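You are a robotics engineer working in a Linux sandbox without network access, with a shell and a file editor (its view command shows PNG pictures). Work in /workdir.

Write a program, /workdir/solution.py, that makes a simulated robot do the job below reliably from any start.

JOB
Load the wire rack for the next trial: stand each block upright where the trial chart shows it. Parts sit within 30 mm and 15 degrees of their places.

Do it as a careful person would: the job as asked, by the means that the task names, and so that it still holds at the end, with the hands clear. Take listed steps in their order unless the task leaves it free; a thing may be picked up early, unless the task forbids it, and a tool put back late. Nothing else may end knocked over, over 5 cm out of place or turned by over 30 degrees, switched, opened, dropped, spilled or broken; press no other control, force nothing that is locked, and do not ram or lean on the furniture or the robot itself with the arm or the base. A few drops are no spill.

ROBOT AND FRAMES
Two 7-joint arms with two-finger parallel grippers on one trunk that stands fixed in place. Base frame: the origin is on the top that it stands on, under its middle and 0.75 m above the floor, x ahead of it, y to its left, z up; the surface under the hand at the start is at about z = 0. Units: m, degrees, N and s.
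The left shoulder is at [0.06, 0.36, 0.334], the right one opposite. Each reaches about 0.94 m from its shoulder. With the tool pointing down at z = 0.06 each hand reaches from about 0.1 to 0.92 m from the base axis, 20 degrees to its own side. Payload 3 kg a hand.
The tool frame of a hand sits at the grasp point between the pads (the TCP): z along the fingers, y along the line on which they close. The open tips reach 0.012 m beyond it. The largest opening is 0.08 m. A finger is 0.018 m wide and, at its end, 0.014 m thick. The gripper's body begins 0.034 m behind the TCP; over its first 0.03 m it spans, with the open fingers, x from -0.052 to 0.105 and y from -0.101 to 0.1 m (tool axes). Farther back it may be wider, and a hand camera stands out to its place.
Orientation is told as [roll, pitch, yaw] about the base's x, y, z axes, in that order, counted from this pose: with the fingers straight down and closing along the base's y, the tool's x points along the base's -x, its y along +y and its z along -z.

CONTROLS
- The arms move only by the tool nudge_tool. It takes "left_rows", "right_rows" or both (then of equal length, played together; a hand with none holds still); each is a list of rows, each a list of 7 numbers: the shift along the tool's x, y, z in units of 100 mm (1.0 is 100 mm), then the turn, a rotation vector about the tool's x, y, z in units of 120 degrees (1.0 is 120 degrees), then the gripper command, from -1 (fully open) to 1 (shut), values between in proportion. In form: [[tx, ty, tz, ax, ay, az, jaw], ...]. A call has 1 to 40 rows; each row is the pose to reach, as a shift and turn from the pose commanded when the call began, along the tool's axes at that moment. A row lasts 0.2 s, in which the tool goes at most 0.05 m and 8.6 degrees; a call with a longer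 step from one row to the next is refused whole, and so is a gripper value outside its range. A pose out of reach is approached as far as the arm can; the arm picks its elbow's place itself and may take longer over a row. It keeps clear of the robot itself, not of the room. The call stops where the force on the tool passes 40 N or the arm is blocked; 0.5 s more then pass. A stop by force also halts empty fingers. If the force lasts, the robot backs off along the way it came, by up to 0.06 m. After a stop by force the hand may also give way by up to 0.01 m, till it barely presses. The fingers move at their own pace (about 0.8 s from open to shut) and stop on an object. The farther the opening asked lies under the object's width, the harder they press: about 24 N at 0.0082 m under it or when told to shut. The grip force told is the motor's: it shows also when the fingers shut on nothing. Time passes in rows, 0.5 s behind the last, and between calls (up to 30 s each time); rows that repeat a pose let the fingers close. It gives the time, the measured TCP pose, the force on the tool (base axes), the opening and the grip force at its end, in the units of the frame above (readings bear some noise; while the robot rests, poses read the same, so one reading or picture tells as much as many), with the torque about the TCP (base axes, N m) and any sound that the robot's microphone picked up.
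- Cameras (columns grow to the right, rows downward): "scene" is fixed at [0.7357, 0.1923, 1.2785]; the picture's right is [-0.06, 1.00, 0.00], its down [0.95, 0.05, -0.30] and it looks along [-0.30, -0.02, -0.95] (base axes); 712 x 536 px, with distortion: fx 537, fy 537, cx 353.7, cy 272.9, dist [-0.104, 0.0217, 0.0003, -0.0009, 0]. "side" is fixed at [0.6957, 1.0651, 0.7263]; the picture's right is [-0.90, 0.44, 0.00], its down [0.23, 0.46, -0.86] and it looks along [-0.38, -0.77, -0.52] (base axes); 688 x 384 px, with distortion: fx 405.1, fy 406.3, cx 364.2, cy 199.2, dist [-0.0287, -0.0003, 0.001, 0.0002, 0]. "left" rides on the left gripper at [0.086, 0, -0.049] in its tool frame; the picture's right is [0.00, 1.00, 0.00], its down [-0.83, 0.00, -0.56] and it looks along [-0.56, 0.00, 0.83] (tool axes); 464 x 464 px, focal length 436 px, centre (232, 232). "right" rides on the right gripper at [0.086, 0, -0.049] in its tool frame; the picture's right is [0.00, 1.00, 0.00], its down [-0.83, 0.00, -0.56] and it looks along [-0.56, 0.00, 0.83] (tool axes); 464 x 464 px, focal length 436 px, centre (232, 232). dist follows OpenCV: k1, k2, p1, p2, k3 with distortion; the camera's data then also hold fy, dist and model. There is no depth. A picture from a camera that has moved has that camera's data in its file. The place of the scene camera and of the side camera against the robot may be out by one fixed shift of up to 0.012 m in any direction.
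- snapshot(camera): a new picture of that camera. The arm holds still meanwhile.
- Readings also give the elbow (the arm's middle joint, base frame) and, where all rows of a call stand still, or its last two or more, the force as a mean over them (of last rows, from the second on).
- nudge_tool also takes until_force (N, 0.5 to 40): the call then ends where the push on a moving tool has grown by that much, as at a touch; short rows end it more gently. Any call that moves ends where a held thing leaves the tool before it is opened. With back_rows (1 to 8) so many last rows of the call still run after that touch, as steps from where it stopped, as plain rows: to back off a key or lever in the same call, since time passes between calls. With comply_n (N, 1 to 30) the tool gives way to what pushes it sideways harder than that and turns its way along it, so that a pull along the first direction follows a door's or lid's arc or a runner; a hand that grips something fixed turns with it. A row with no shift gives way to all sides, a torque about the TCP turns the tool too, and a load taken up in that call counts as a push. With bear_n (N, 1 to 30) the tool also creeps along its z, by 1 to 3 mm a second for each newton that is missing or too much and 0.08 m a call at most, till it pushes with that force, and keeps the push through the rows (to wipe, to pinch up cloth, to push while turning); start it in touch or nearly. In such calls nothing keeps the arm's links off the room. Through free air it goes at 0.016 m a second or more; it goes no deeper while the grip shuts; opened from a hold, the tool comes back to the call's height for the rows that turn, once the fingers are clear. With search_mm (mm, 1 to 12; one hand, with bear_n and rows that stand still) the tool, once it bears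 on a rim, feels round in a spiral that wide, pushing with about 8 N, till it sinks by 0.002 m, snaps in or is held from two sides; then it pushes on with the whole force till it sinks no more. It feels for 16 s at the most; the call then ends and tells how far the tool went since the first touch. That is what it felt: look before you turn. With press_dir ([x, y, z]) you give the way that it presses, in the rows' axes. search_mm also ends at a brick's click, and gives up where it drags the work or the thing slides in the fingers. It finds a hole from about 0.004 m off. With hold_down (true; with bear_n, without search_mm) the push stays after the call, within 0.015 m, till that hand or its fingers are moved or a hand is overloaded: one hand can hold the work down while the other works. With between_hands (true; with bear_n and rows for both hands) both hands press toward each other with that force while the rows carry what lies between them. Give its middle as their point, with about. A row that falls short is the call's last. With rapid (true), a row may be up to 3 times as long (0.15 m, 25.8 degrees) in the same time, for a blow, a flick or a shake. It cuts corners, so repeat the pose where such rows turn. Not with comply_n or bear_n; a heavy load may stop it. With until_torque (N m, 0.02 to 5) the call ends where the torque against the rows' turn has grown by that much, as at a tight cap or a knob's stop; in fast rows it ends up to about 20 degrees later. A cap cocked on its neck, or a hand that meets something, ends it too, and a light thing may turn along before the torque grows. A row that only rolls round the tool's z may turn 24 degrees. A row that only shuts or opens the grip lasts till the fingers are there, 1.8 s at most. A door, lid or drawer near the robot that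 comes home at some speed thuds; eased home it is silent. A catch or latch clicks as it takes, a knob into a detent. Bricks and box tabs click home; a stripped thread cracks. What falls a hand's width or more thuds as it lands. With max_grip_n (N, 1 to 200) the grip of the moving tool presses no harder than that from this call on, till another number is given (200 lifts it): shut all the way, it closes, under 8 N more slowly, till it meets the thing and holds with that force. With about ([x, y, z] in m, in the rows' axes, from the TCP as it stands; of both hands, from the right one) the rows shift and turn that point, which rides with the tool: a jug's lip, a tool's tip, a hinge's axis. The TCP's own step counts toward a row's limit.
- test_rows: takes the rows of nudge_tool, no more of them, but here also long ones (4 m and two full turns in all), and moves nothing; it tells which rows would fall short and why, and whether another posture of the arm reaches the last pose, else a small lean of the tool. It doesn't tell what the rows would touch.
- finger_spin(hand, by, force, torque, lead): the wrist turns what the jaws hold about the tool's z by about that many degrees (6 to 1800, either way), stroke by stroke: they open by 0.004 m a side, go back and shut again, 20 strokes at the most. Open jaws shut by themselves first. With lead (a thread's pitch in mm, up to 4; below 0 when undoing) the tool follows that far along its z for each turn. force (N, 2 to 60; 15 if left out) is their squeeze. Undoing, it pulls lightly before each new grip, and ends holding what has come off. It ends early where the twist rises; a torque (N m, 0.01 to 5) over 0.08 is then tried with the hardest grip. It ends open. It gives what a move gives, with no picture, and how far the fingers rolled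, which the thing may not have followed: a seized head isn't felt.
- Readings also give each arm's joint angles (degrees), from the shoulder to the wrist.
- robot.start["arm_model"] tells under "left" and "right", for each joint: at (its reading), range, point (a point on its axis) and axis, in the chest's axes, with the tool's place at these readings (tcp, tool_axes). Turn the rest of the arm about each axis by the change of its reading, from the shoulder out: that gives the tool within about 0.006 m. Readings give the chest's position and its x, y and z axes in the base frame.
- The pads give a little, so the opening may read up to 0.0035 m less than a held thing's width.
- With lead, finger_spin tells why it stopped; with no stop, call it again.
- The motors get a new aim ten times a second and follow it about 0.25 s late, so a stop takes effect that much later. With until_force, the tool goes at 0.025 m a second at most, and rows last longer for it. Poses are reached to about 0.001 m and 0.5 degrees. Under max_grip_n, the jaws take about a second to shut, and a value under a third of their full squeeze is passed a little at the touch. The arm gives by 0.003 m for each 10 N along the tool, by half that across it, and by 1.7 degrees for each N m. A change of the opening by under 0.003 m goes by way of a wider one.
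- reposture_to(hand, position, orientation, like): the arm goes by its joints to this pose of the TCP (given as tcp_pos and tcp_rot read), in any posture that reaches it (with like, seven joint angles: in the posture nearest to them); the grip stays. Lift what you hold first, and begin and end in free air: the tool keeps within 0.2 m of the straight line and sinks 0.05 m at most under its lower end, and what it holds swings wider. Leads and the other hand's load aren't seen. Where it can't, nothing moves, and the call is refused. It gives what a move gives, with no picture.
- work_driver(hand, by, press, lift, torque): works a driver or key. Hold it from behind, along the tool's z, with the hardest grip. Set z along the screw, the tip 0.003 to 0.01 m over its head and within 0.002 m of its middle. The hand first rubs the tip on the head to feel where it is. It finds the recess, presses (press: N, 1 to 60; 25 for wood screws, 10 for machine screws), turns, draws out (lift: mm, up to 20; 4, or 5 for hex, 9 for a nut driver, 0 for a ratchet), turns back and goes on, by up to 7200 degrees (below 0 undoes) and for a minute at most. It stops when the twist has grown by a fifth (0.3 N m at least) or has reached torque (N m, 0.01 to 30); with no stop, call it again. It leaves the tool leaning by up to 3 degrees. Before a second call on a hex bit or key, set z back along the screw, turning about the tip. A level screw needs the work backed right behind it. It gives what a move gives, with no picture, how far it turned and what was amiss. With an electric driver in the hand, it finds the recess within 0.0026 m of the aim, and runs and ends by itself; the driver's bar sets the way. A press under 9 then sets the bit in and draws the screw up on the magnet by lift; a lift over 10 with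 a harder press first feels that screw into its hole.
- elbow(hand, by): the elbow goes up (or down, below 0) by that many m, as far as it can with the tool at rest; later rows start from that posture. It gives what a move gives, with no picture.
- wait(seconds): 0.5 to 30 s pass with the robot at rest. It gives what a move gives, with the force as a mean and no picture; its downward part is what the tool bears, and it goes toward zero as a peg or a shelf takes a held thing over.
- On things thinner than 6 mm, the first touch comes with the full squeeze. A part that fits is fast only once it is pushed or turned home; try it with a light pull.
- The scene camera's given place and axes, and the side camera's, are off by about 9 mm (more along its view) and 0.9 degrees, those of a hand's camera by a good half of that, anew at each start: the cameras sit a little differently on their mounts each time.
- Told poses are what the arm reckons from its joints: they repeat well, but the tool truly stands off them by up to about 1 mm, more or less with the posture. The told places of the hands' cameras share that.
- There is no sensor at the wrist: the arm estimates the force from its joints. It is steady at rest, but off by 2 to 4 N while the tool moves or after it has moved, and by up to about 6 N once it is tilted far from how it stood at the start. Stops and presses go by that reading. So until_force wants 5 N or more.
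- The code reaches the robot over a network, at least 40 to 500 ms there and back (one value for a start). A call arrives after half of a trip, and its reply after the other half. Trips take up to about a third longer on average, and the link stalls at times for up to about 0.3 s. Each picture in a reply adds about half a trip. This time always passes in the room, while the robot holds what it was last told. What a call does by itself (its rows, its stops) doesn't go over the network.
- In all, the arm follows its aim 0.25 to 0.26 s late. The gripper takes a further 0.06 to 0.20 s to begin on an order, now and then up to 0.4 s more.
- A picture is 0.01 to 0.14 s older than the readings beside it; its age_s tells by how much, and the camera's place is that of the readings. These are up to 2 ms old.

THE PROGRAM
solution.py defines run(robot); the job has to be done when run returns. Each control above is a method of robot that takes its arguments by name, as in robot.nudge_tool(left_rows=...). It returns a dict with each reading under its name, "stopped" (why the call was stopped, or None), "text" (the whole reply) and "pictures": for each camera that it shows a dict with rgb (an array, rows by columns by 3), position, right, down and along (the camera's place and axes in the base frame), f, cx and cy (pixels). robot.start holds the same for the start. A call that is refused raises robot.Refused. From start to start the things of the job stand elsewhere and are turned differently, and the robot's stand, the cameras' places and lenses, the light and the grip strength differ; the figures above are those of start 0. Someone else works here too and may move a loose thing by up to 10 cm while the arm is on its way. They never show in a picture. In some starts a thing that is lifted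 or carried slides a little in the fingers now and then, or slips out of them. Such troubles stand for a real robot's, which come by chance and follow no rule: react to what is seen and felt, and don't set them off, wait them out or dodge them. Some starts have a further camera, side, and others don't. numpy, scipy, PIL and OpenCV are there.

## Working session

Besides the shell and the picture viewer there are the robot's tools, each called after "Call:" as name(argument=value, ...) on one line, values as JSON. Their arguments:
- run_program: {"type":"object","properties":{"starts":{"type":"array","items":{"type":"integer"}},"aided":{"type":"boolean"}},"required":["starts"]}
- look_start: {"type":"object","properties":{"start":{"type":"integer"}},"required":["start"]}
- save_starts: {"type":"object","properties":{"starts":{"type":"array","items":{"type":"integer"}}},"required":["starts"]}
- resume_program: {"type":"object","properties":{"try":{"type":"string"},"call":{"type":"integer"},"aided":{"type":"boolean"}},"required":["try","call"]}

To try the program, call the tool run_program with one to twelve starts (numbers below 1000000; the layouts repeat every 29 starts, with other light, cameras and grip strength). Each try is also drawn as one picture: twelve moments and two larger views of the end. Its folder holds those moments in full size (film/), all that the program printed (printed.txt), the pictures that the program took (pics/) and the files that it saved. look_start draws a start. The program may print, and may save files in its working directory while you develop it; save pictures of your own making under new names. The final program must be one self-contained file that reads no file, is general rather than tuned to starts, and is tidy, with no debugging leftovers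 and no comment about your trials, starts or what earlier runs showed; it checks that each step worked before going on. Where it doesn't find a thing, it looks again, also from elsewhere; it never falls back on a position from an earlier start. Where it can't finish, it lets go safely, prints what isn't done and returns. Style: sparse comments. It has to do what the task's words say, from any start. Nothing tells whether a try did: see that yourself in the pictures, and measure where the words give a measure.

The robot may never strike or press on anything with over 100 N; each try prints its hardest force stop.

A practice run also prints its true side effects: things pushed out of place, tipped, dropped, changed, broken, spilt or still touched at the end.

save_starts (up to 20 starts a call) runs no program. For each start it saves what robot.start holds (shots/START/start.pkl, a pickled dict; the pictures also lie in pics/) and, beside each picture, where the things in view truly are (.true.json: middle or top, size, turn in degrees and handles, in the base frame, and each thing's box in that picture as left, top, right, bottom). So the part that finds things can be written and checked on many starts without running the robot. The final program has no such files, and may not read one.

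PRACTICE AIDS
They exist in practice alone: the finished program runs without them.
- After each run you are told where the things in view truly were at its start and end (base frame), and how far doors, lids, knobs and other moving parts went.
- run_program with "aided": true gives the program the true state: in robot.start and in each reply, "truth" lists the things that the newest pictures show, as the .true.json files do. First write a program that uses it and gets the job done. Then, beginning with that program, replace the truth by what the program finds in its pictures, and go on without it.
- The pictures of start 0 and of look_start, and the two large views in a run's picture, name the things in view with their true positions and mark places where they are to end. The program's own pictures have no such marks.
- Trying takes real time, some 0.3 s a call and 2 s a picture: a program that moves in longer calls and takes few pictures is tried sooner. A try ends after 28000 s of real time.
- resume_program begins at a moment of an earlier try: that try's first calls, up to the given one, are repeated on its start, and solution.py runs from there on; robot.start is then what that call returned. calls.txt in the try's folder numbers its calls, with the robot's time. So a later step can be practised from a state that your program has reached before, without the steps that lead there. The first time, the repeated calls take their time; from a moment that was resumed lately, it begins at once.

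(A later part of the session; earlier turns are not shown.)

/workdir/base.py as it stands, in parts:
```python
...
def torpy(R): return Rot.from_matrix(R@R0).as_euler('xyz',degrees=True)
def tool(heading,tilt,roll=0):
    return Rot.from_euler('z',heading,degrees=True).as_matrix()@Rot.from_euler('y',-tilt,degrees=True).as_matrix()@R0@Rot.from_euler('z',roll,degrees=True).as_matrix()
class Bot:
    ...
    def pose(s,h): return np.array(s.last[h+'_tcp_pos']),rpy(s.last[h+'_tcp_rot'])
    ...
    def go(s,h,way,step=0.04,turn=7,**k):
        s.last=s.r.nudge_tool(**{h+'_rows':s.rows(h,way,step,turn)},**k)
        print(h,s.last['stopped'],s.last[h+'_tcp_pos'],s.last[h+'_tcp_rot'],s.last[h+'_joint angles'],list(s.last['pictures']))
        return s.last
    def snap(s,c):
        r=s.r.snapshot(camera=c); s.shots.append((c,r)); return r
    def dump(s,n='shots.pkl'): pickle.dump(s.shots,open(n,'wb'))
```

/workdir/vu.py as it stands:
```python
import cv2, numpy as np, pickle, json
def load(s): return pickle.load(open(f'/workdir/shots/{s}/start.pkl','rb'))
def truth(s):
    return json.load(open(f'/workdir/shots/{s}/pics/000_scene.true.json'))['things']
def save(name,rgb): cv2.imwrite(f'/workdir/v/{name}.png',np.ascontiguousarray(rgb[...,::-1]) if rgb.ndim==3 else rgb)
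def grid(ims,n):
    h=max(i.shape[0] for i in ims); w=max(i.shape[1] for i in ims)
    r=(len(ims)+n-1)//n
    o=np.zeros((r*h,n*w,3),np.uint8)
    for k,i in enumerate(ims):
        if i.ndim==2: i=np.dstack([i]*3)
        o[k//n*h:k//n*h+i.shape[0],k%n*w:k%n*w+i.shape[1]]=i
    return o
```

```bash
cd /workdir; cat > kin.py <<'E'
import numpy as np
from scipy.spatial.transform import Rotation as Rot
UPPER, FORE, CROOK, WRIST, TOOL = 0.316, 0.384, 0.0825, 0.088, 0.207
LO=np.radians([-164,-99,-164,-174,-164,1,-119]); HI=np.radians([164,99,164,-6,164,213,209])
def dot(a,b): return (a*b).sum(-1)
class Arm:
    def __init__(s,name):
        s.name=name; m=1 if name=='right' else -1
        s.S=np.array([0.06,-0.36*m,0.334]); s.sign=np.array([m,1,m,-1,m,-1,m]); s.off=np.array([0,0,0,0,0,180,0])
        rng=np.array([[-164.0, 164.0], [-99.0, 99.0], [-164.0, 164.0], [6.0, 174.0], [-164.0, 164.0], [-33.0, 179.0], [-209.0, 119.0]])
        e=s.q(rng.T); s.lo,s.hi=e.min(0),e.max(0)
    def q(s,r): return np.radians(np.asarray(r)*s.sign+s.off)
    def reading(s,q): return (np.degrees(q)-s.off)*s.sign
    def frames(s,q):
        q=np.atleast_2d(q); n=len(q)
        x,y,z=(np.tile(v,(n,1)) for v in np.eye(3)); p=np.tile(s.S,(n,1)); P=[];R=[]
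        for i,(a,tw,d) in enumerate([(0,0,0),(0,-1,0),(0,1,UPPER),(CROOK,1,0),(-CROOK,-1,FORE),(0,1,0),(WRIST,1,0)]):
            if tw: y,z=tw*z,-tw*y
            p=p+a*x+d*z
            c,sn=np.cos(q[:,i:i+1]),np.sin(q[:,i:i+1])
            x,y=c*x+sn*y,c*y-sn*x
            P.append(p); R.append(np.stack([x,y,z],-1))
        P.append(p+TOOL*z); R.append(np.stack([-x,-y,z],-1))
        return np.stack(P,1),np.stack(R,1)
    def fk(s,q):
        P,R=s.frames(q); return P[0,7],R[0,7]
    def jac(s,q):
        P,R=s.frames(q); z=R[:,:7,:,2]
        return np.concatenate([np.cross(z,P[:,7:]-P[:,:7]),z],-1).transpose(0,2,1),P[:,7],R[:,7]
    def ik(s,p,R,n=110):
        q7=np.linspace(s.lo[6],s.hi[6],n)
        x6=-np.outer(np.cos(q7),R[:,0])+np.outer(np.sin(q7),R[:,1]); y6=np.tile(-R[:,2],(n,1)); z6=np.cross(x6,y6)
        V=p-TOOL*R[:,2]-WRIST*x6-s.S
        a,b=np.hypot(UPPER,CROOK),np.hypot(FORE,CROOK)
        with np.errstate(invalid='ignore'):
            q4=np.arccos((a*a+b*b-dot(V,V))/(2*a*b))-np.pi-np.arctan(CROOK/UPPER)-np.arctan(CROOK/FORE)
            c,sn=np.cos(q4),np.sin(q4)
            vx=-CROOK+CROOK*c+UPPER*sn; vy=FORE-CROOK*sn+UPPER*c
            out=[]
            for br in (1,-1):
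                q6=(np.arctan2(dot(V,x6),dot(V,y6))+br*np.arccos(vy/np.hypot(dot(V,x6),dot(V,y6))))%(2*np.pi)
                y4=np.sin(q6)[:,None]*x6+np.cos(q6)[:,None]*y6
                x4=(V-vy[:,None]*y4)/vx[:,None]; z4=np.cross(x4,y4)
                q5=np.arctan2(dot(z6,x4),dot(z6,z4))
                x3=c[:,None]*x4-sn[:,None]*y4; z3=sn[:,None]*x4+c[:,None]*y4; y3=-z4
                for m in (1,-1):
                    out.append(np.stack([np.arctan2(m*z3[:,1],m*z3[:,0]),m*np.arccos(z3[:,2]),np.arctan2(m*y3[:,2],-m*x3[:,2]),q4,q5,q6,q7],-1))
            Q=np.concatenate(out)
            return Q[((Q>=s.lo)&(Q<=s.hi)).all(1)]
if __name__=='__main__':
    from base import *
    A=Arm('left'); q=A.q([33.4, -98.8, -32.7, 173.7, -37.3, 76.0, 9.6]); p,R=A.fk(q); print(p,torpy(R))
    p=np.array([0.5,0.2,0.3]);R=tool(0,60)
    Q=A.ik(p,R); P,RR=A.frames(Q); print(len(Q),abs(P[:,7]-p).max(),abs(RR[:,7]-R).max())
    np.set_printoptions(precision=0,suppress=True); print(A.reading(Q)[::3])
E
python3 kin.py
```

```text
[0.30375397 0.36042001 0.37370511] [ -0.865836   -28.33495721 -20.07444528]
167 5.828670879282072e-16 1.2490009027033011e-15
[[ 125.   51. -110.  164.  -37.  -32.   77.]
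 [ 128.   47. -110.  166.  -29.  -30.   68.]
 [ 130.   43. -110.  167.  -20.  -29.   59.]
 [ 132.   40. -109.  167.  -10.  -28.   50.]
 [ 134.   36. -108.  167.   -1.  -28.   41.]
 [ 136.   33. -107.  167.    9.  -28.   32.]
 [ 138.   29. -106.  167.   18.  -29.   23.]
 [ 140.   25. -105.  166.   27.  -30.   14.]
 [ 142.   20. -106.  165.   36.  -32.    5.]
 [ -54.  -50.   70.  165.  -35.  -32.   74.]
 [ -52.  -46.   70.  166.  -26.  -30.   65.]
 [ -49.  -42.   71.  167.  -17.  -29.   56.]
 [ -47.  -38.   71.  167.   -7.  -28.   47.]
 [ -45.  -35.   72.  167.    2.  -28.   38.]
 [ -43.  -31.   73.  167.   12.  -28.   29.]
 [ -41.  -27.   74.  167.   21.  -29.   20.]
 [ -39.  -23.   75.  166.   30.  -31.   11.]
 [ -37.  -18.   74.  164.   39.  -33.    2.]
 [-102.   39.  124.  158. -122.   45.  113.]
 [ -92.   54.  114.  159. -124.   59.  104.]
 [ -85.   70.  108.  161. -129.   72.   95.]
 [ -81.   86.  104.  163. -135.   84.   86.]
 [ 134.   97.  -91.  157.  121.   43.  -34.]
 [ 134.   83.  -93.  155.  121.   32.  -43.]
 [ 134.   71.  -94.  153.  124.   22.  -53.]
 [ 134.   63.  -95.  151.  127.   16.  -62.]
 [ 134.   56.  -96.  150.  132.   11.  -71.]
 [ 134.   52.  -97.  148.  137.    8.  -80.]
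 [ 135.   48.  -99.  147.  143.    6.  -89.]
 [ 135.   45. -100.  145.  150.    4.  -98.]
 [ 135.   43. -102.  144.  156.    3. -107.]
 [ 135.   41. -104.  143.  162.    2. -116.]
 [ 142.   31. -120.  144. -158.    3. -170.]
 [ 145.   29. -124.  145. -152.    4. -179.]
 [ 149.   27. -129.  146. -146.    5. -188.]
 [ 154.   25. -135.  147. -140.    7. -197.]
 [ 163.   23. -144.  149. -134.   10. -206.]
 [  78.  -39.  -56.  158. -122.   45.  113.]
 [  88.  -54.  -66.  159. -124.   59.  104.]
 [  95.  -70.  -72.  161. -129.   72.   95.]
 [  99.  -86.  -76.  163. -135.   84.   86.]
 [ -46.  -97.   89.  157.  121.   43.  -34.]
 [ -46.  -83.   87.  155.  121.   32.  -43.]
 [ -46.  -71.   86.  153.  124.   22.  -53.]
 [ -46.  -63.   85.  151.  127.   16.  -62.]
 [ -46.  -56.   84.  150.  132.   11.  -71.]
 [ -46.  -52.   83.  148.  137.    8.  -80.]
 [ -45.  -48.   81.  147.  143.    6.  -89.]
 [ -45.  -45.   80.  145.  150.    4.  -98.]
 [ -45.  -43.   78.  144.  156.    3. -107.]
 [ -45.  -41.   76.  143.  162.    2. -116.]
 [ -38.  -31.   60.  144. -158.    3. -170.]
 [ -35.  -29.   56.  145. -152.    4. -179.]
 [ -31.  -27.   51.  146. -146.    5. -188.]
 [ -26.  -25.   45.  147. -140.    7. -197.]
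 [ -17.  -23.   36.  149. -134.   10. -206.]]
```

```bash
cd /workdir; cat > solution.py <<'E'
import sys,os,time
sys.path.insert(0,'/workdir')
from base import *
from kin import *
def run(robot):
    b=Bot(robot); A=Arm('right'); log=[]
    rng=np.random.default_rng(1)
    b.go('right',[((0.33,-0.1,0.6),tool(0,0)),((0.4,-0.45,0.6),tool(0,0))])
    def q(): return A.q(b.last['right_joint angles'])
    for it in range(16):
        while True:
            p=np.array([rng.uniform(0.35,0.6),rng.uniform(-0.75,-0.4),rng.uniform(0.42,0.6)]); R=tool(rng.uniform(-40,40),rng.uniform(0,70))
            Q=A.ik(p,R)
            if not len(Q): continue
            P,_=A.frames(Q); ok=(P[:,3,2]>0.35)&(P[:,3,1]<-0.2)&(np.abs(Q-q()).max(1)<1.8)
            if ok.any(): break
        g=Q[ok][rng.integers(ok.sum())]
        t=time.time(); t0=b.last['time_s']; q0=q()
        try:
            b.last=robot.reposture_to(hand='right',position=p.tolist(),orientation=torpy(R).tolist(),like=A.reading(g).tolist())
        except robot.Refused as e:
            print('refused',e); continue
        print('rep',np.round(A.reading(g),1),b.last['right_joint angles'],round(np.degrees(np.abs(g-q0).max())),round(b.last['time_s']-t0,1),round(time.time()-t,1),b.last['stopped'])
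        if it==0: print(b.last['text'])
        for k in range(3):
            q0=q(); p0,Q0=b.pose('right')
            if k==0: p1,Q1,st=p0,Q0,0.04
            else:
                p1=p0+rng.normal(size=3)*[0.05,0.05,0.02]; Q1=Q0@Rot.from_rotvec(rng.normal(size=3)*0.15).as_matrix(); st=[0.04,0.01][it%2]
            rows=b.rows('right',[(p1,Q1)]*(8 if k==0 else 1),st)
            t=time.time(); t0=b.last['time_s']
            b.last=robot.nudge_tool(right_rows=rows)
            print('   nudge',len(rows),b.last['right_joint angles'],round(b.last['time_s']-t0,1),round(time.time()-t,1),b.last['stopped'],np.round(np.linalg.norm(b.pose('right')[0]-p1),4))
            log.append((q0,p1,Q1,len(rows),q()))
    pickle.dump(log,open('log.pkl','wb'))
E
```

```text
(no output)
```

Call:
run_program(starts=[0])

```text
start 0: the program ran to its end; ended at 156 s after 65 calls; force stops 0; side effects: none; picture: runs/005_start0/film.png
truly, at the start (base frame, m): block middle [0.359, 0.031, 0.052], turned 130.0 degrees; block middle [0.333, 0.304, 0.052], turned 18.0 degrees; block middle [0.227, -0.211, 0.052], turned -79.0 degrees; block middle [0.562, 0.55, 0.052], turned 70.0 degrees; block middle [0.315, -0.181, 0.05], turned 170.0 degrees; block middle [0.218, 0.591, 0.054], turned -35.0 degrees; block middle [0.335, 0.404, 0.053], turned -92.0 degrees; block middle [0.519, 0.35, 0.265], turned 8.0 degrees; block middle [0.257, -0.087, 0.052], turned -36.0 degrees; block middle [0.408, 0.57, 0.05], turned -74.0 degrees; block middle [0.188, 0.442, 0.051], turned 43.0 degrees; block middle [0.114, -0.051, 0.052], turned -88.0 degrees; wire basket rack middle [0.523, 0.201, 0.24], turned 1.0 degrees
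truly, at the end (base frame, m): block middle [0.359, 0.031, 0.052], turned 130.0 degrees; block middle [0.333, 0.304, 0.052], turned 18.0 degrees; block middle [0.227, -0.211, 0.052], turned -79.0 degrees; block middle [0.562, 0.55, 0.052], turned 70.0 degrees; block middle [0.315, -0.181, 0.05], turned 170.0 degrees; block middle [0.218, 0.591, 0.054], turned -35.0 degrees; block middle [0.335, 0.404, 0.053], turned -92.0 degrees; block middle [0.519, 0.35, 0.265], turned 8.0 degrees; block middle [0.257, -0.087, 0.052], turned -36.0 degrees; block middle [0.408, 0.57, 0.05], turned -74.0 degrees; block middle [0.188, 0.442, 0.051], turned 43.0 degrees; block middle [0.114, -0.051, 0.052], turned -88.0 degrees; wire basket rack middle [0.523, 0.201, 0.24], turned 1.0 degrees
04
   nudge 3 [38.1, 75.5, -125.5, 144.7, 111.3, 110.6, -100.7] 2.3 2.1 None 0.002
rep [  84.4   28.4 -121.3  104.7   38.7   74.9  -43.5] [83.3, 29.2, -121.0, 104.7, 39.8, 75.5, -44.0] 73 3.6 3.5 None
   nudge 8 [83.3, 29.2, -120.9, 104.6, 39.8, 75.5, -44.0] 2.7 1.8 None 0.0001
   nudge 4 [84.0, 41.3, -119.3, 106.1, 34.8, 69.3, -42.2] 1.8 2.2 None 0.0004
   nudge 3 [86.1, 38.5, -120.1, 105.7, 30.5, 69.9, -54.7] 1.6 1.3 None 0.0007
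rep [  75.9   -6.  -102.2   87.9   -0.3   77.3  -22.4] [72.5, -7.5, -97.5, 88.0, -2.4, 77.2, -21.3] 44 2.7 1.9 None
   nudge 8 [72.5, -7.5, -97.6, 88.0, -2.4, 77.2, -21.3] 2.5 2.4 None 0.0002
   nudge 3 [71.7, -9.8, -97.5, 83.4, -7.0, 69.5, -28.3] 1.8 1.3 None 0.0013
   nudge 2 [120.6, -39.1, -122.6, 31.7, -34.6, 104.4, -21.2] 2.1 2.1 None 0.001
rep [ 59.2 -84.4 -57.1 117.5 -67.4  88.6  -1.4] [50.6, -70.7, -62.0, 118.9, -55.5, 76.1, -7.2] 86 3.7 3.7 None
   nudge 8 [50.6, -70.7, -62.0, 118.8, -55.5, 76.2, -7.2] 2.6 2.0 None 0.0004
   nudge 8 [49.9, -66.4, -63.8, 117.8, -70.5, 62.5, 0.9] 2.6 3.0 None 0.0005
   nudge 5 [38.0, -67.7, -65.0, 132.4, -93.6, 48.8, 14.2] 2.1 1.6 None 0.0005
rep [-12.2 -37.2 -14.  157.4 -31.5  13.3  25.7] [-12.8, -37.2, -13.5, 157.6, -30.2, 12.9, 24.9] 62 2.7 2.5 None
   nudge 8 [-12.7, -37.2, -13.5, 157.5, -30.3, 13.0, 24.8] 2.7 3.0 None 0.0003
   nudge 1 [-16.7, -40.2, -13.2, 161.9, -30.2, 9.0, 28.8] 1.1 1.1 None 0.001
   nudge 2 [-26.4, -36.9, -11.5, 169.6, -32.3, -15.0, 31.5] 1.5 1.0 None 0.0009
rep [ 28.  -56.2 -28.8 138.2  -9.6  48.8 -19.4] [27.0, -55.8, -28.4, 138.3, -8.2, 48.7, -20.6] 64 2.6 1.8 None
   nudge 8 [26.9, -55.8, -28.3, 138.3, -8.2, 48.6, -20.5] 2.7 3.5 None 0.0002
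   nudge 11 [27.8, -68.2, -25.4, 137.6, -3.3, 71.7, -24.9] 3.2 2.4 None 0.0009
   nudge 6 [17.8, -84.7, -21.5, 151.0, 2.5, 63.5, -11.6] 2.3 2.2 None 0.0003
rep [-20.2 -30.3   1.  151.2  41.7  15.8 -49.5] [-18.5, -30.3, -0.6, 151.4, 40.7, 15.0, -48.8] 54 2.7 4.2 None
   nudge 8 [-18.5, -30.3, -0.5, 151.4, 40.6, 15.0, -48.7] 2.6 2.9 None 0.0003
   nudge 2 [-14.6, -30.0, 1.0, 156.5, 41.5, 1.6, -53.7] 1.3 1.8 None 0.0009
   nudge 3 [-15.9, -31.1, 0.8, 154.8, 32.6, 13.3, -60.7] 1.6 1.1 None 0.0011
rep [-68.  -27.8  48.4 123.6  20.2  49.5   1.6] [-65.4, -26.4, 46.5, 123.6, 17.7, 49.2, 3.4] 62 2.7 4.3 None
   nudge 8 [-65.3, -26.4, 46.4, 123.7, 17.8, 49.1, 3.3] 2.7 3.2 None 0.0002
   nudge 7 [-83.9, -28.3, 64.4, 128.7, 15.8, 20.3, 33.5] 2.4 2.0 None 0.0004
   nudge 6 [-86.1, -35.6, 63.5, 137.6, 18.4, 3.3, 38.0] 2.2 2.4 None 0.0004
```

```bash
cd /workdir; d=$(ls -d runs/* | tail -1); echo $d; cat $d/printed.txt
```

```text
runs/005_start0
right None [0.3994, -0.4503, 0.6] [0.1, 0.3, 0.2] [36.2, -39.5, -29.3, 108.3, -18.8, 106.8, 7.1] []
rep [ 69.2 -76.1 -51.7 135.4 -51.4  82.8  -1.4] [66.2, -72.7, -51.7, 135.8, -48.4, 79.7, -3.6] 37 2.1 1.5 None
time_s: 5.7
left_tcp_pos: [0.3445, 0.3838, 0.462]
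left_tcp_rot: [0.0, 0.0, 0.0]
left_force: [0.0, -0.9, -0.5]
left_ft_torque: [0.14, -0.04, 0.03]
left_finger_gap: 0.08
left_finger_force: 0.1
left_joint angles: [1.2, -50.1, -3.9, 142.0, -3.0, 88.1, -1.2]
left_elbow: [-0.1301, 0.3691, 0.6]
right_tcp_pos: [0.4781, -0.4175, 0.4461]
right_tcp_rot: [0.0, -21.8, 35.9]
right_force: [-0.5, 0.4, 1.6]
right_ft_torque: [-0.09, -0.15, 0.04]
right_finger_gap: 0.08
right_finger_force: 0.0
right_joint angles: [66.2, -72.7, -51.7, 135.8, -48.4, 79.7, -3.6]
right_elbow: [0.0039, -0.6479, 0.4769]
chest position: [-0.0002, -0.0001, 0.334]
chest axes: [[1.0, 0.0002, 0.0], [-0.0002, 1.0, -0.0001], [0.0, 0.0001, 1.0]]
   nudge 8 [66.2, -72.6, -51.7, 135.8, -48.4, 79.6, -3.6] 2.6 2.6 None 0.0002
   nudge 2 [63.0, -71.8, -46.2, 140.6, -46.4, 78.7, 4.5] 1.4 1.1 None 0.0007
   nudge 1 [57.6, -77.2, -41.5, 147.5, -49.2, 81.0, 4.1] 1.2 1.0 None 0.0007
rep [  0.7 -45.1 -33.  130.8 -18.6  55.7  -7.4] [0.7, -45.0, -33.1, 130.7, -18.4, 55.7, -7.5] 57 2.8 3.5 None
   nudge 8 [0.7, -45.1, -33.1, 130.7, -18.5, 55.7, -7.5] 2.5 2.3 None 0.0002
   nudge 15 [16.8, -28.0, -58.8, 117.3, -7.9, 44.3, -23.1] 4.2 4.9 None 0.0011
   nudge 11 [12.6, -27.3, -46.1, 118.8, -9.3, 62.6, -7.5] 3.2 2.5 None 0.0002
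rep [ 11.4 -72.7 -29.8 154.6 -56.   58.6  40.8] [-0.9, -67.3, -24.2, 156.1, -45.1, 49.5, 33.2] 48 2.3 2.8 None
   nudge 8 [-0.8, -67.2, -24.3, 155.9, -44.9, 49.6, 33.1] 2.6 2.3 None 0.0004
   nudge 1 [-3.6, -75.2, -26.3, 160.8, -44.4, 51.9, 29.0] 1.1 1.5 None 0.0005
   nudge 2 [-8.3, -84.4, -18.4, 165.8, -43.3, 52.2, 36.8] 1.5 2.7 None 0.0006
rep [ 48.8 -91.3 -52.9 114.8 -37.1  73.4 -34.5] [10.9, -37.7, -58.0, 115.7, 29.1, 69.2, -81.8] 71 3.9 2.9 None
   nudge 8 [10.9, -37.8, -57.9, 115.7, 29.1, 69.2, -81.7] 2.7 3.3 None 0.0002
   nudge 7 [7.6, -48.4, -59.7, 120.1, 28.5, 69.2, -92.8] 2.4 1.9 None 0.0004
   nudge 3 [12.4, -53.9, -64.1, 123.1, 38.2, 59.6, -97.7] 1.7 2.1 None 0.0011
rep [-14.9 -26.4   3.2 121.6   2.   83.1 -19.4] [-13.7, -26.3, 2.2, 121.5, 1.5, 83.2, -18.8] 78 3.1 2.0 None
   nudge 8 [-13.6, -26.3, 2.1, 121.5, 1.6, 83.2, -19.0] 2.6 1.7 None 0.0001
   nudge 2 [-16.5, -20.8, -4.2, 115.4, -0.2, 91.2, -26.0] 1.4 1.8 None 0.0005
   nudge 3 [-20.1, -33.9, -9.5, 124.6, -6.5, 87.3, -33.7] 1.6 1.5 None 0.0008
rep [ 46.6 -51.2 -46.8 127.8 -34.8  91.8  19.7] [43.1, -48.5, -45.4, 128.1, -32.5, 89.8, 17.5] 67 3.0 3.6 None
   nudge 8 [43.1, -48.5, -45.4, 128.2, -32.4, 89.8, 17.4] 2.7 3.0 None 0.0002
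   nudge 8 [45.1, -53.2, -44.3, 138.2, -33.3, 85.9, 13.3] 2.6 1.7 None 0.0017
   nudge 5 [45.6, -44.7, -48.3, 128.5, -28.6, 90.6, 16.4] 2.0 2.1 None 0.0007
rep [ 104.    15.1 -149.3   98.1   15.3   78.6  -25.4] [96.8, 16.3, -143.8, 97.9, 18.0, 79.3, -27.3] 101 3.9 3.2 None
   nudge 8 [96.7, 16.2, -143.7, 97.9, 17.9, 79.3, -27.3] 2.7 2.7 None 0.0004
   nudge 1 [93.0, 13.3, -139.7, 92.3, 16.0, 81.6, -32.0] 1.1 0.8 None 0.0013
   nudge 5 [93.4, 14.7, -140.7, 99.7, 17.2, 57.3, -55.7] 2.1 1.3 None 0.0011
rep [  96.6   35.2 -139.1  133.1   34.3   59.3  -34.5] [96.8, 35.3, -139.2, 133.3, 34.5, 58.9, -34.5] 33 2.1 2.5 None
   nudge 8 [96.8, 35.3, -139.1, 133.3, 34.5, 58.9, -34.6] 2.6 2.2 None 0.0006
   nudge 5 [96.0, 39.9, -142.2, 139.8, 36.3, 54.0, -38.4] 1.9 1.8 None 0.0006
   nudge 5 [93.0, 30.9, -145.4, 134.9, 37.8, 57.5, -54.8] 2.1 2.6 None 0.0009
rep [  34.9   87.4 -124.2  140.2  120.6  118.1  -85.6] [41.4, 77.4, -123.1, 139.2, 112.7, 108.5, -89.6] 83 2.9 2.7 None
   nudge 8 [41.4, 77.4, -123.2, 139.2, 112.6, 108.5, -89.5] 2.6 2.5 None 0.0002
   nudge 2 [38.3, 73.9, -125.7, 133.7, 101.8, 118.8, -96.8] 1.4 1.1 None 0.0004
   nudge 3 [38.1, 75.5, -125.5, 144.7, 111.3, 110.6, -100.7] 2.3 2.1 None 0.002
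rep [  84.4   28.4 -121.3  104.7   38.7   74.9  -43.5] [83.3, 29.2, -121.0, 104.7, 39.8, 75.5, -44.0] 73 3.6 3.5 None
   nudge 8 [83.3, 29.2, -120.9, 104.6, 39.8, 75.5, -44.0] 2.7 1.8 None 0.0001
   nudge 4 [84.0, 41.3, -119.3, 106.1, 34.8, 69.3, -42.2] 1.8 2.2 None 0.0004
   nudge 3 [86.1, 38.5, -120.1, 105.7, 30.5, 69.9, -54.7] 1.6 1.3 None 0.0007
rep [  75.9   -6.  -102.2   87.9   -0.3   77.3  -22.4] [72.5, -7.5, -97.5, 88.0, -2.4, 77.2, -21.3] 44 2.7 1.9 None
   nudge 8 [72.5, -7.5, -97.6, 88.0, -2.4, 77.2, -21.3] 2.5 2.4 None 0.0002
   nudge 3 [71.7, -9.8, -97.5, 83.4, -7.0, 69.5, -28.3] 1.8 1.3 None 0.0013
   nudge 2 [120.6, -39.1, -122.6, 31.7, -34.6, 104.4, -21.2] 2.1 2.1 None 0.001
rep [ 59.2 -84.4 -57.1 117.5 -67.4  88.6  -1.4] [50.6, -70.7, -62.0, 118.9, -55.5, 76.1, -7.2] 86 3.7 3.7 None
   nudge 8 [50.6, -70.7, -62.0, 118.8, -55.5, 76.2, -7.2] 2.6 2.0 None 0.0004
   nudge 8 [49.9, -66.4, -63.8, 117.8, -70.5, 62.5, 0.9] 2.6 3.0 None 0.0005
   nudge 5 [38.0, -67.7, -65.0, 132.4, -93.6, 48.8, 14.2] 2.1 1.6 None 0.0005
rep [-12.2 -37.2 -14.  157.4 -31.5  13.3  25.7] [-12.8, -37.2, -13.5, 157.6, -30.2, 12.9, 24.9] 62 2.7 2.5 None
   nudge 8 [-12.7, -37.2, -13.5, 157.5, -30.3, 13.0, 24.8] 2.7 3.0 None 0.0003
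   nudge 1 [-16.7, -40.2, -13.2, 161.9, -30.2, 9.0, 28.8] 1.1 1.1 None 0.001
   nudge 2 [-26.4, -36.9, -11.5, 169.6, -32.3, -15.0, 31.5] 1.5 1.0 None 0.0009
rep [ 28.  -56.2 -28.8 138.2  -9.6  48.8 -19.4] [27.0, -55.8, -28.4, 138.3, -8.2, 48.7, -20.6] 64 2.6 1.8 None
   nudge 8 [26.9, -55.8, -28.3, 138.3, -8.2, 48.6, -20.5] 2.7 3.5 None 0.0002
   nudge 11 [27.8, -68.2, -25.4, 137.6, -3.3, 71.7, -24.9] 3.2 2.4 None 0.0009
   nudge 6 [17.8, -84.7, -21.5, 151.0, 2.5, 63.5, -11.6] 2.3 2.2 None 0.0003
rep [-20.2 -30.3   1.  151.2  41.7  15.8 -49.5] [-18.5, -30.3, -0.6, 151.4, 40.7, 15.0, -48.8] 54 2.7 4.2 None
   nudge 8 [-18.5, -30.3, -0.5, 151.4, 40.6, 15.0, -48.7] 2.6 2.9 None 0.0003
   nudge 2 [-14.6, -30.0, 1.0, 156.5, 41.5, 1.6, -53.7] 1.3 1.8 None 0.0009
   nudge 3 [-15.9, -31.1, 0.8, 154.8, 32.6, 13.3, -60.7] 1.6 1.1 None 0.0011
rep [-68.  -27.8  48.4 123.6  20.2  49.5   1.6] [-65.4, -26.4, 46.5, 123.6, 17.7, 49.2, 3.4] 62 2.7 4.3 None
   nudge 8 [-65.3, -26.4, 46.4, 123.7, 17.8, 49.1, 3.3] 2.7 3.2 None 0.0002
   nudge 7 [-83.9, -28.3, 64.4, 128.7, 15.8, 20.3, 33.5] 2.4 2.0 None 0.0004
   nudge 6 [-86.1, -35.6, 63.5, 137.6, 18.4, 3.3, 38.0] 2.2 2.4 None 0.0004
```

```bash
cd /workdir; cat > t2.py <<'E'
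from base import *
from kin import *
np.set_printoptions(precision=1,suppress=True,linewidth=160)
A=Arm('right'); log=pickle.load(open('runs/005_start0/log.pkl','rb'))
def track(q,p1,R1,n,W=np.ones(7),lam=1e-6):
    p0,Q0=A.fk(q); rv=Rot.from_matrix(Q0.T@R1).as_rotvec()
    for t in np.arange(1,n+1)/n:
        p=p0+(p1-p0)*t; R=Q0@Rot.from_rotvec(rv*t).as_matrix()
        for _ in range(5):
            J,pc,Rc=A.jac(q); J=J[0]
            e=np.r_[p-pc[0],Rot.from_matrix(R@Rc[0].T).as_rotvec()]
            q=q+W*(J.T@np.linalg.solve((J*W)@J.T+lam*np.eye(6),e))
    return q
for q0,p1,R1,n,q1 in log:
    if np.abs(q0-q1).max()<0.01: continue
    q=track(q0,p1,R1,20)
    print(n,A.reading(q0),np.degrees(q1-q0),np.degrees(q1-q))
E
python3 t2.py
```

```text
2 [ 66.2 -72.6 -51.7 135.8 -48.4  79.6  -3.6] [-3.2  0.8  5.5 -4.8  2.   0.9  8.1] [-0.5  0.4 -0.  -0.2  0.4  0.5 -0.4]
1 [ 63.  -71.8 -46.2 140.6 -46.4  78.7   4.5] [-5.4 -5.4  4.7 -6.9 -2.8 -2.3 -0.4] [ 0.4 -0.4 -0.   0.  -0.3 -0.2  0.7]
15 [  0.7 -45.1 -33.1 130.7 -18.5  55.7  -7.5] [ 16.1  17.1 -25.7  13.4  10.6  11.4 -15.6] [-0.9  0.8  0.7  0.1  1.1 -0.1 -0.7]
11 [ 16.8 -28.  -58.8 117.3  -7.9  44.3 -23.1] [ -4.2   0.7  12.7  -1.5  -1.4 -18.3  15.6] [ 0.2 -0.3 -0.1 -0.3 -0.5  0.3  0.3]
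1 [ -0.8 -67.2 -24.3 155.9 -44.9  49.6  33.1] [-2.8 -8.  -2.  -4.9  0.5 -2.3 -4.1] [-0.3 -0.1  0.  -0.3  0.1  0.6 -0.3]
2 [ -3.6 -75.2 -26.3 160.8 -44.4  51.9  29. ] [-4.7 -9.2  7.9 -5.   1.1 -0.3  7.8] [-0.4  0.   0.1 -0.1  0.   0.2 -0.1]
7 [ 10.9 -37.8 -57.9 115.7  29.1  69.2 -81.7] [ -3.3 -10.6  -1.8  -4.4  -0.6   0.  -11.1] [ 0.1 -0.1  0.  -0.  -0.1  0.   0.1]
3 [  7.6 -48.4 -59.7 120.1  28.5  69.2 -92.8] [ 4.8 -5.5 -4.4 -3.   9.7  9.6 -4.9] [ 0.1  0.2 -0.1  0.2 -0.3 -0.1  0.1]
2 [-13.6 -26.3   2.1 121.5   1.6  83.2 -19. ] [-2.9  5.5 -6.3  6.1 -1.8 -8.  -7. ] [ 0.3 -0.3 -0.3 -0.2 -0.1  0.3 -0.1]
3 [-16.5 -20.8  -4.2 115.4  -0.2  91.2 -26. ] [ -3.6 -13.1  -5.3  -9.2  -6.3   3.9  -7.7] [ 0.3  0.  -0.1  0.2 -0.  -0.3  0.1]
8 [ 43.1 -48.5 -45.4 128.2 -32.4  89.8  17.4] [  2.   -4.7   1.1 -10.   -0.9   3.9  -4.1] [-0.1  0.   0.4 -0.1  0.1 -0.2  0. ]
5 [ 45.1 -53.2 -44.3 138.2 -33.3  85.9  13.3] [ 0.5  8.5 -4.   9.7  4.7 -4.7  3.1] [-0.6  0.4  0.1 -0.1  0.4  0.5 -0.3]
1 [  96.7   16.2 -143.7   97.9   17.9   79.3  -27.3] [-3.7 -2.9  4.   5.6 -1.9 -2.3 -4.7] [-3.9  1.   3.1 -0.1  1.  -0.1 -0.7]
5 [  93.    13.3 -139.7   92.3   16.    81.6  -32. ] [  0.4   1.4  -1.   -7.4   1.2  24.3 -23.7] [-1.6  0.4  1.4 -0.2  0.6  0.1 -0.3]
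5 [  96.8   35.3 -139.1  133.3   34.5   58.9  -34.6] [-0.8  4.6 -3.1 -6.5  1.8  4.9 -3.8] [-0.6  0.1  0.2  0.2  0.5 -0.7 -0.5]
5 [  96.    39.9 -142.2  139.8   36.3   54.   -38.4] [ -3.   -9.   -3.2   4.9   1.5  -3.5 -16.4] [-3.4  1.3  2.7  0.   1.9 -0.8 -1. ]
2 [  41.4   77.4 -123.2  139.2  112.6  108.5  -89.5] [ -3.1  -3.5  -2.5   5.5 -10.8 -10.3  -7.3] [ 0.4 -0.2 -0.  -0.2 -0.1  0.6 -0.4]
3 [  38.3   73.9 -125.7  133.7  101.8  118.8  -96.8] [ -0.2   1.6   0.2 -11.    9.5   8.2  -3.9] [-0.3 -0.2  0.2  0.5 -0.3 -0.2 -0.2]
4 [  83.3   29.2 -120.9  104.6   39.8   75.5  -44. ] [ 0.7 12.1  1.6 -1.5 -5.   6.2  1.8] [-0.2  0.3  0.2  0.2 -0.1 -0.  -0. ]
3 [  84.    41.3 -119.3  106.1   34.8   69.3  -42.2] [  2.1  -2.8  -0.8   0.4  -4.3  -0.6 -12.5] [ 0.1 -0.1  0.   0.1 -0.2 -0.2 -0. ]
3 [ 72.5  -7.5 -97.6  88.   -2.4  77.2 -21.3] [-0.8 -2.3  0.1  4.6 -4.6  7.7 -7. ] [-0.2 -0.7  0.7  0.  -0.8 -0.1  0.7]
2 [ 71.7  -9.8 -97.5  83.4  -7.   69.5 -28.3] [ 48.9 -29.3 -25.1  51.7 -27.6 -34.9   7.1] [ 1.3 -0.8  0.1  2.  -1.1 -1.  -0.4]
8 [ 50.6 -70.7 -62.  118.8 -55.5  76.2  -7.2] [ -0.7   4.3  -1.8   1.  -15.   13.7   8.1] [-0.1  0.3  0.1 -0.  -0.   0.1  0.1]
5 [ 49.9 -66.4 -63.8 117.8 -70.5  62.5   0.9] [-11.9  -1.3  -1.2 -14.6 -23.1  13.7  13.3] [-0.  -0.   0.1 -0.   0.2 -0.1  0.2]
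1 [-12.7 -37.2 -13.5 157.5 -30.3  13.   24.8] [-4.  -3.   0.3 -4.4  0.1  4.   4. ] [ 0.4 -0.2 -0.2  0.1  0.3 -0.5 -0.3]
2 [-16.7 -40.2 -13.2 161.9 -30.2   9.   28.8] [-9.7  3.3  1.7 -7.7 -2.1 24.   2.7] [-0.8  0.3  0.5  0.1 -0.6  0.4  0.7]
11 [ 26.9 -55.8 -28.3 138.3  -8.2  48.6 -20.5] [  0.9 -12.4   2.9   0.7   4.9 -23.1  -4.4] [-0.5  0.3  0.2  0.2  0.5 -0.1 -0.4]
6 [ 27.8 -68.2 -25.4 137.6  -3.3  71.7 -24.9] [-10.  -16.5   3.9 -13.4   5.8   8.2  13.3] [ 0.4 -0.3 -0.1 -0.3 -0.7  0.2  0.4]
2 [-18.5 -30.3  -0.5 151.4  40.6  15.  -48.7] [ 3.9  0.3  1.5 -5.1  0.9 13.4 -5. ] [-1.7 -0.2  1.3  0.1 -1.1 -1.1  1.3]
3 [-14.6 -30.    1.  156.5  41.5   1.6 -53.7] [ -1.3  -1.1  -0.2   1.7  -8.9 -11.7  -7. ] [ 0.8  0.  -0.7 -0.3  0.   0.8 -0.1]
7 [-65.3 -26.4  46.4 123.7  17.8  49.1   3.3] [-18.6  -1.9  18.   -5.   -2.   28.8  30.2] [ 0.5  0.5 -0.5 -0.  -1.1  0.1  0.7]
6 [-83.9 -28.3  64.4 128.7  15.8  20.3  33.5] [-2.2 -7.3 -0.9 -8.9  2.6 17.   4.5] [ 0.3  0.4 -0.4  0.  -0.2 -0.1  0.1]
```

```bash
cd /workdir; cat >> base.py <<'E'
CAM=np.array([0.086,0,-0.049])
def campose(c,heading,look):
    R=tool(heading,look-34.1); return np.array(c)-R@CAM,R
def both(b,wl,wr,**k):
    L=b.rows('left',wl,0.048,8.4); Rr=b.rows('right',wr,0.048,8.4); n=max(len(L),len(Rr))
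    L+=[L[-1]]*(n-len(L)); Rr+=[Rr[-1]]*(n-len(Rr))
    b.last=b.r.nudge_tool(left_rows=L,right_rows=Rr,**k)
    print(b.last['stopped'],[(np.round(np.linalg.norm(b.pose(h)[0]-w[-1][0]),4),b.last[h+'_joint angles']) for h,w in(('left',wl),('right',wr))])
E
cat > survey_poses.py <<'E'
from base import *
SEQ=[((0.30,0.55,0.70),0,0),((0.30,0.35,0.70),0,0),((0.30,0.15,0.70),0,0),((0.24,0.2,0.70),0,28),((0.24,0.45,0.70),-20,28),((0.28,0.55,0.68),-90,30),((0.28,0.25,0.68),80,30)]
def poses(h):
    m=1 if h=='left' else -1
    return [campose((c[0],m*c[1],c[2]),m*hd,lk) for c,hd,lk in SEQ]
E
cat > t3.py <<'E'
from vu import *
from survey_poses import *
from kin import *
np.set_printoptions(precision=0,suppress=True,linewidth=160)
def track(A,q,p1,R1,n=20):
    p0,Q0=A.fk(q); rv=Rot.from_matrix(Q0.T@R1).as_rotvec(); m=9
    for t in np.arange(1,n+1)/n:
        p=p0+(p1-p0)*t; R=Q0@Rot.from_rotvec(rv*t).as_matrix()
        for _ in range(3):
            J,pc,Rc=A.jac(q); J=J[0]
            e=np.r_[p-pc[0],Rot.from_matrix(R@Rc[0].T).as_rotvec()]
            q=q+(J.T@np.linalg.solve(J@J.T+1e-5*np.eye(6),e))
        m=min(m,(q-A.lo).min(),(A.hi-q).min())
    return q,m
for s in (0,3,17):
    d=load(s)
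    for h in ('left','right'):
        A=Arm(h); q=A.q(d[h+'_joint angles']); p,R=A.fk(q); p[2]=0.62
        for p,R in [(p,R)]+poses(h):
            q,m=track(A,q,p,R); print(s,h,p*1000,A.reading(q),np.degrees(m).round(),(np.linalg.norm(A.fk(q)[0]-p)*1000).round())
E
python3 t3.py
```

```text
0 left [345. 384. 620.] [  2. -40.  -3. 112.  -2. 108.  -2.] 33.0 0.0
0 left [344. 550. 611.] [ -1. -14. -18.  90. -19. 135. -27.] 44.0 0.0
0 left [344. 350. 611.] [  4. -19.  -2.  95.   1. 138.   3.] 41.0 0.0
0 left [344. 150. 611.] [  9. -12.  14.  89.  20. 133.  31.] 41.0 0.0
0 left [320. 200. 642.] [  8. -33.  12. 101.   9. 117.  22.] 46.0 0.0
0 left [315. 423. 642.] [ 12. -39. -11. 105. -10. 119. -21.] 60.0 0.0
0 left [280. 468. 625.] [ 35. -56. -21. 113. -24. 120. -79.] 43.0 0.0
0 left [294. 331. 625.] [-26. -49.  12. 114.  14. 116.  68.] 45.0 0.0
0 right [332.  44. 620.] [ 48.  -7.   8.  83.   1. 104.  55.] 64.0 0.0
0 right [ 344. -550.  611.] [ 38. -21. -46.  88. -24. 139. -15.] 40.0 0.0
0 right [ 344. -350.  611.] [ 38. -22. -27.  95.  -2. 138.  15.] 39.0 0.0
0 right [ 344. -150.  611.] [ 43. -12. -14.  89.  17. 131.  37.] 41.0 0.0
0 right [ 320. -200.  642.] [ 42. -32.  -8. 101.  -0. 115.  36.] 48.0 0.0
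0 right [ 315. -423.  642.] [ 46. -47. -24. 104. -20. 125.  -2.] 52.0 0.0
0 right [ 280. -468.  625.] [ 69. -67. -24. 109. -34. 134. -55.] 32.0 0.0
0 right [ 294. -331.  625.] [  6. -47.  -1. 115.   3. 113.  86.] 33.0 0.0
3 left [430. 412. 620.] [  1. -27.  -6. 102.  -3. 104.  -5.] 56.0 0.0
3 left [344. 550. 611.] [ -4. -13. -16.  90. -19. 134. -28.] 45.0 0.0
3 left [344. 350. 611.] [  1. -19.   0.  95.   1. 138.   2.] 41.0 0.0
3 left [344. 150. 611.] [  6. -12.  16.  89.  21. 134.  31.] 41.0 0.0
3 left [320. 200. 642.] [  6. -33.  13. 101.  10. 117.  21.] 46.0 0.0
3 left [315. 423. 642.] [ 10. -39. -10. 105.  -9. 119. -22.] 60.0 0.0
3 left [280. 468. 625.] [ 33. -55. -20. 113. -23. 120. -81.] 44.0 0.0
3 left [294. 331. 625.] [-28. -49.  13. 114.  15. 116.  66.] 46.0 0.0
3 right [ 694. -360.  620.] [  0.  38.  -1.  18.   0. 124.  -0.] 12.0 19.0
3 right [ 344. -550.  611.] [-39.  54. -39. -38.   9. 186. -60.] -44.0 0.0
3 right [ 344. -350.  611.] [ -4.  56. -26. -40. -21. 201. -47.] -48.0 0.0
3 right [ 344. -150.  611.] [ 31.  55. -29. -16. -86. 207. -89.] -46.0 0.0
3 right [ 320. -200.  642.] [  21.   47.  -44.  -25. -101.  210. -119.] -31.0 0.0
3 right [ 315. -423.  642.] [ -24.   49.  -39.  -35. -100.  203. -174.] -43.0 0.0
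3 right [ 280. -468.  625.] [ -40.   49.  -37.  -45.  -94.  205. -249.] -51.0 0.0
3 right [ 294. -331.  625.] [-32.  33. -66. -44. -45. 223. -52.] -54.0 0.0
17 left [ 69. 779. 620.] [-85. -19.  -3.  96.  -1. 103. -88.] 57.0 0.0
17 left [344. 550. 611.] [-79. -20.  43.  91. -11. 130. -46.] 49.0 0.0
17 left [344. 350. 611.] [-73. -37.  47.  94.   8. 141. -35.] 38.0 0.0
17 left [344. 150. 611.] [-78. -48.  55.  82.  36. 155. -14.] 24.0 0.0
17 left [320. 200. 642.] [-68. -59.  33.  96.  36. 137. -24.] 25.0 0.0
17 left [315. 423. 642.] [-63. -46.  23. 105.  12. 120. -60.] 40.0 0.0
17 left [280. 468. 625.] [ -37.  -48.    6.  115.    1.  110. -122.] 51.0 0.0
17 left [294. 331. 625.] [-100.  -72.   23.  107.   34.  142.   14.] 27.0 0.0
17 right [408.  42. 620.] [ 44.   2.   6.  73.  -0. 105.  49.] 67.0 0.0
17 right [ 344. -550.  611.] [ 28. -18. -40.  89. -23. 137. -19.] 42.0 0.0
17 right [ 344. -350.  611.] [ 30. -21. -21.  95.  -1. 138.  12.] 40.0 0.0
17 right [ 344. -150.  611.] [ 35. -12.  -8.  89.  18. 132.  36.] 41.0 0.0
17 right [ 320. -200.  642.] [ 34. -32.  -3. 101.   2. 115.  33.] 48.0 0.0
17 right [ 315. -423.  642.] [ 38. -44. -22. 104. -18. 123.  -6.] 55.0 0.0
17 right [ 280. -468.  625.] [ 61. -64. -24. 110. -32. 131. -61.] 35.0 0.0
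17 right [ 294. -331.  625.] [ -1. -47.   2. 115.   6. 113.  82.] 37.0 0.0
```

```bash
cd /workdir; cat > solution.py <<'E'
import sys,os,time
sys.path.insert(0,'/workdir')
from survey_poses import *
def run(robot):
    t=time.time()
    b=Bot(robot); P={h:poses(h) for h in('left','right')}
    up={h:(b.pose(h)[0]+[0,0,np.clip(0.62-b.pose(h)[0][2],0,0.1)],b.pose(h)[1]) for h in P}
    for i in range(len(SEQ)):
        both(b,*[([up[h]] if i==0 else [])+[P[h][i]] for h in P])
        for h in P:
            r=b.snap(h); r['state']={k:v for k,v in b.last.items() if k!='pictures'}
        if i==0: b.snap('scene')['state']={k:v for k,v in b.last.items() if k!='pictures'}
    b.dump(); print(t,time.time()-t)
E
```

```text
(no output)
```

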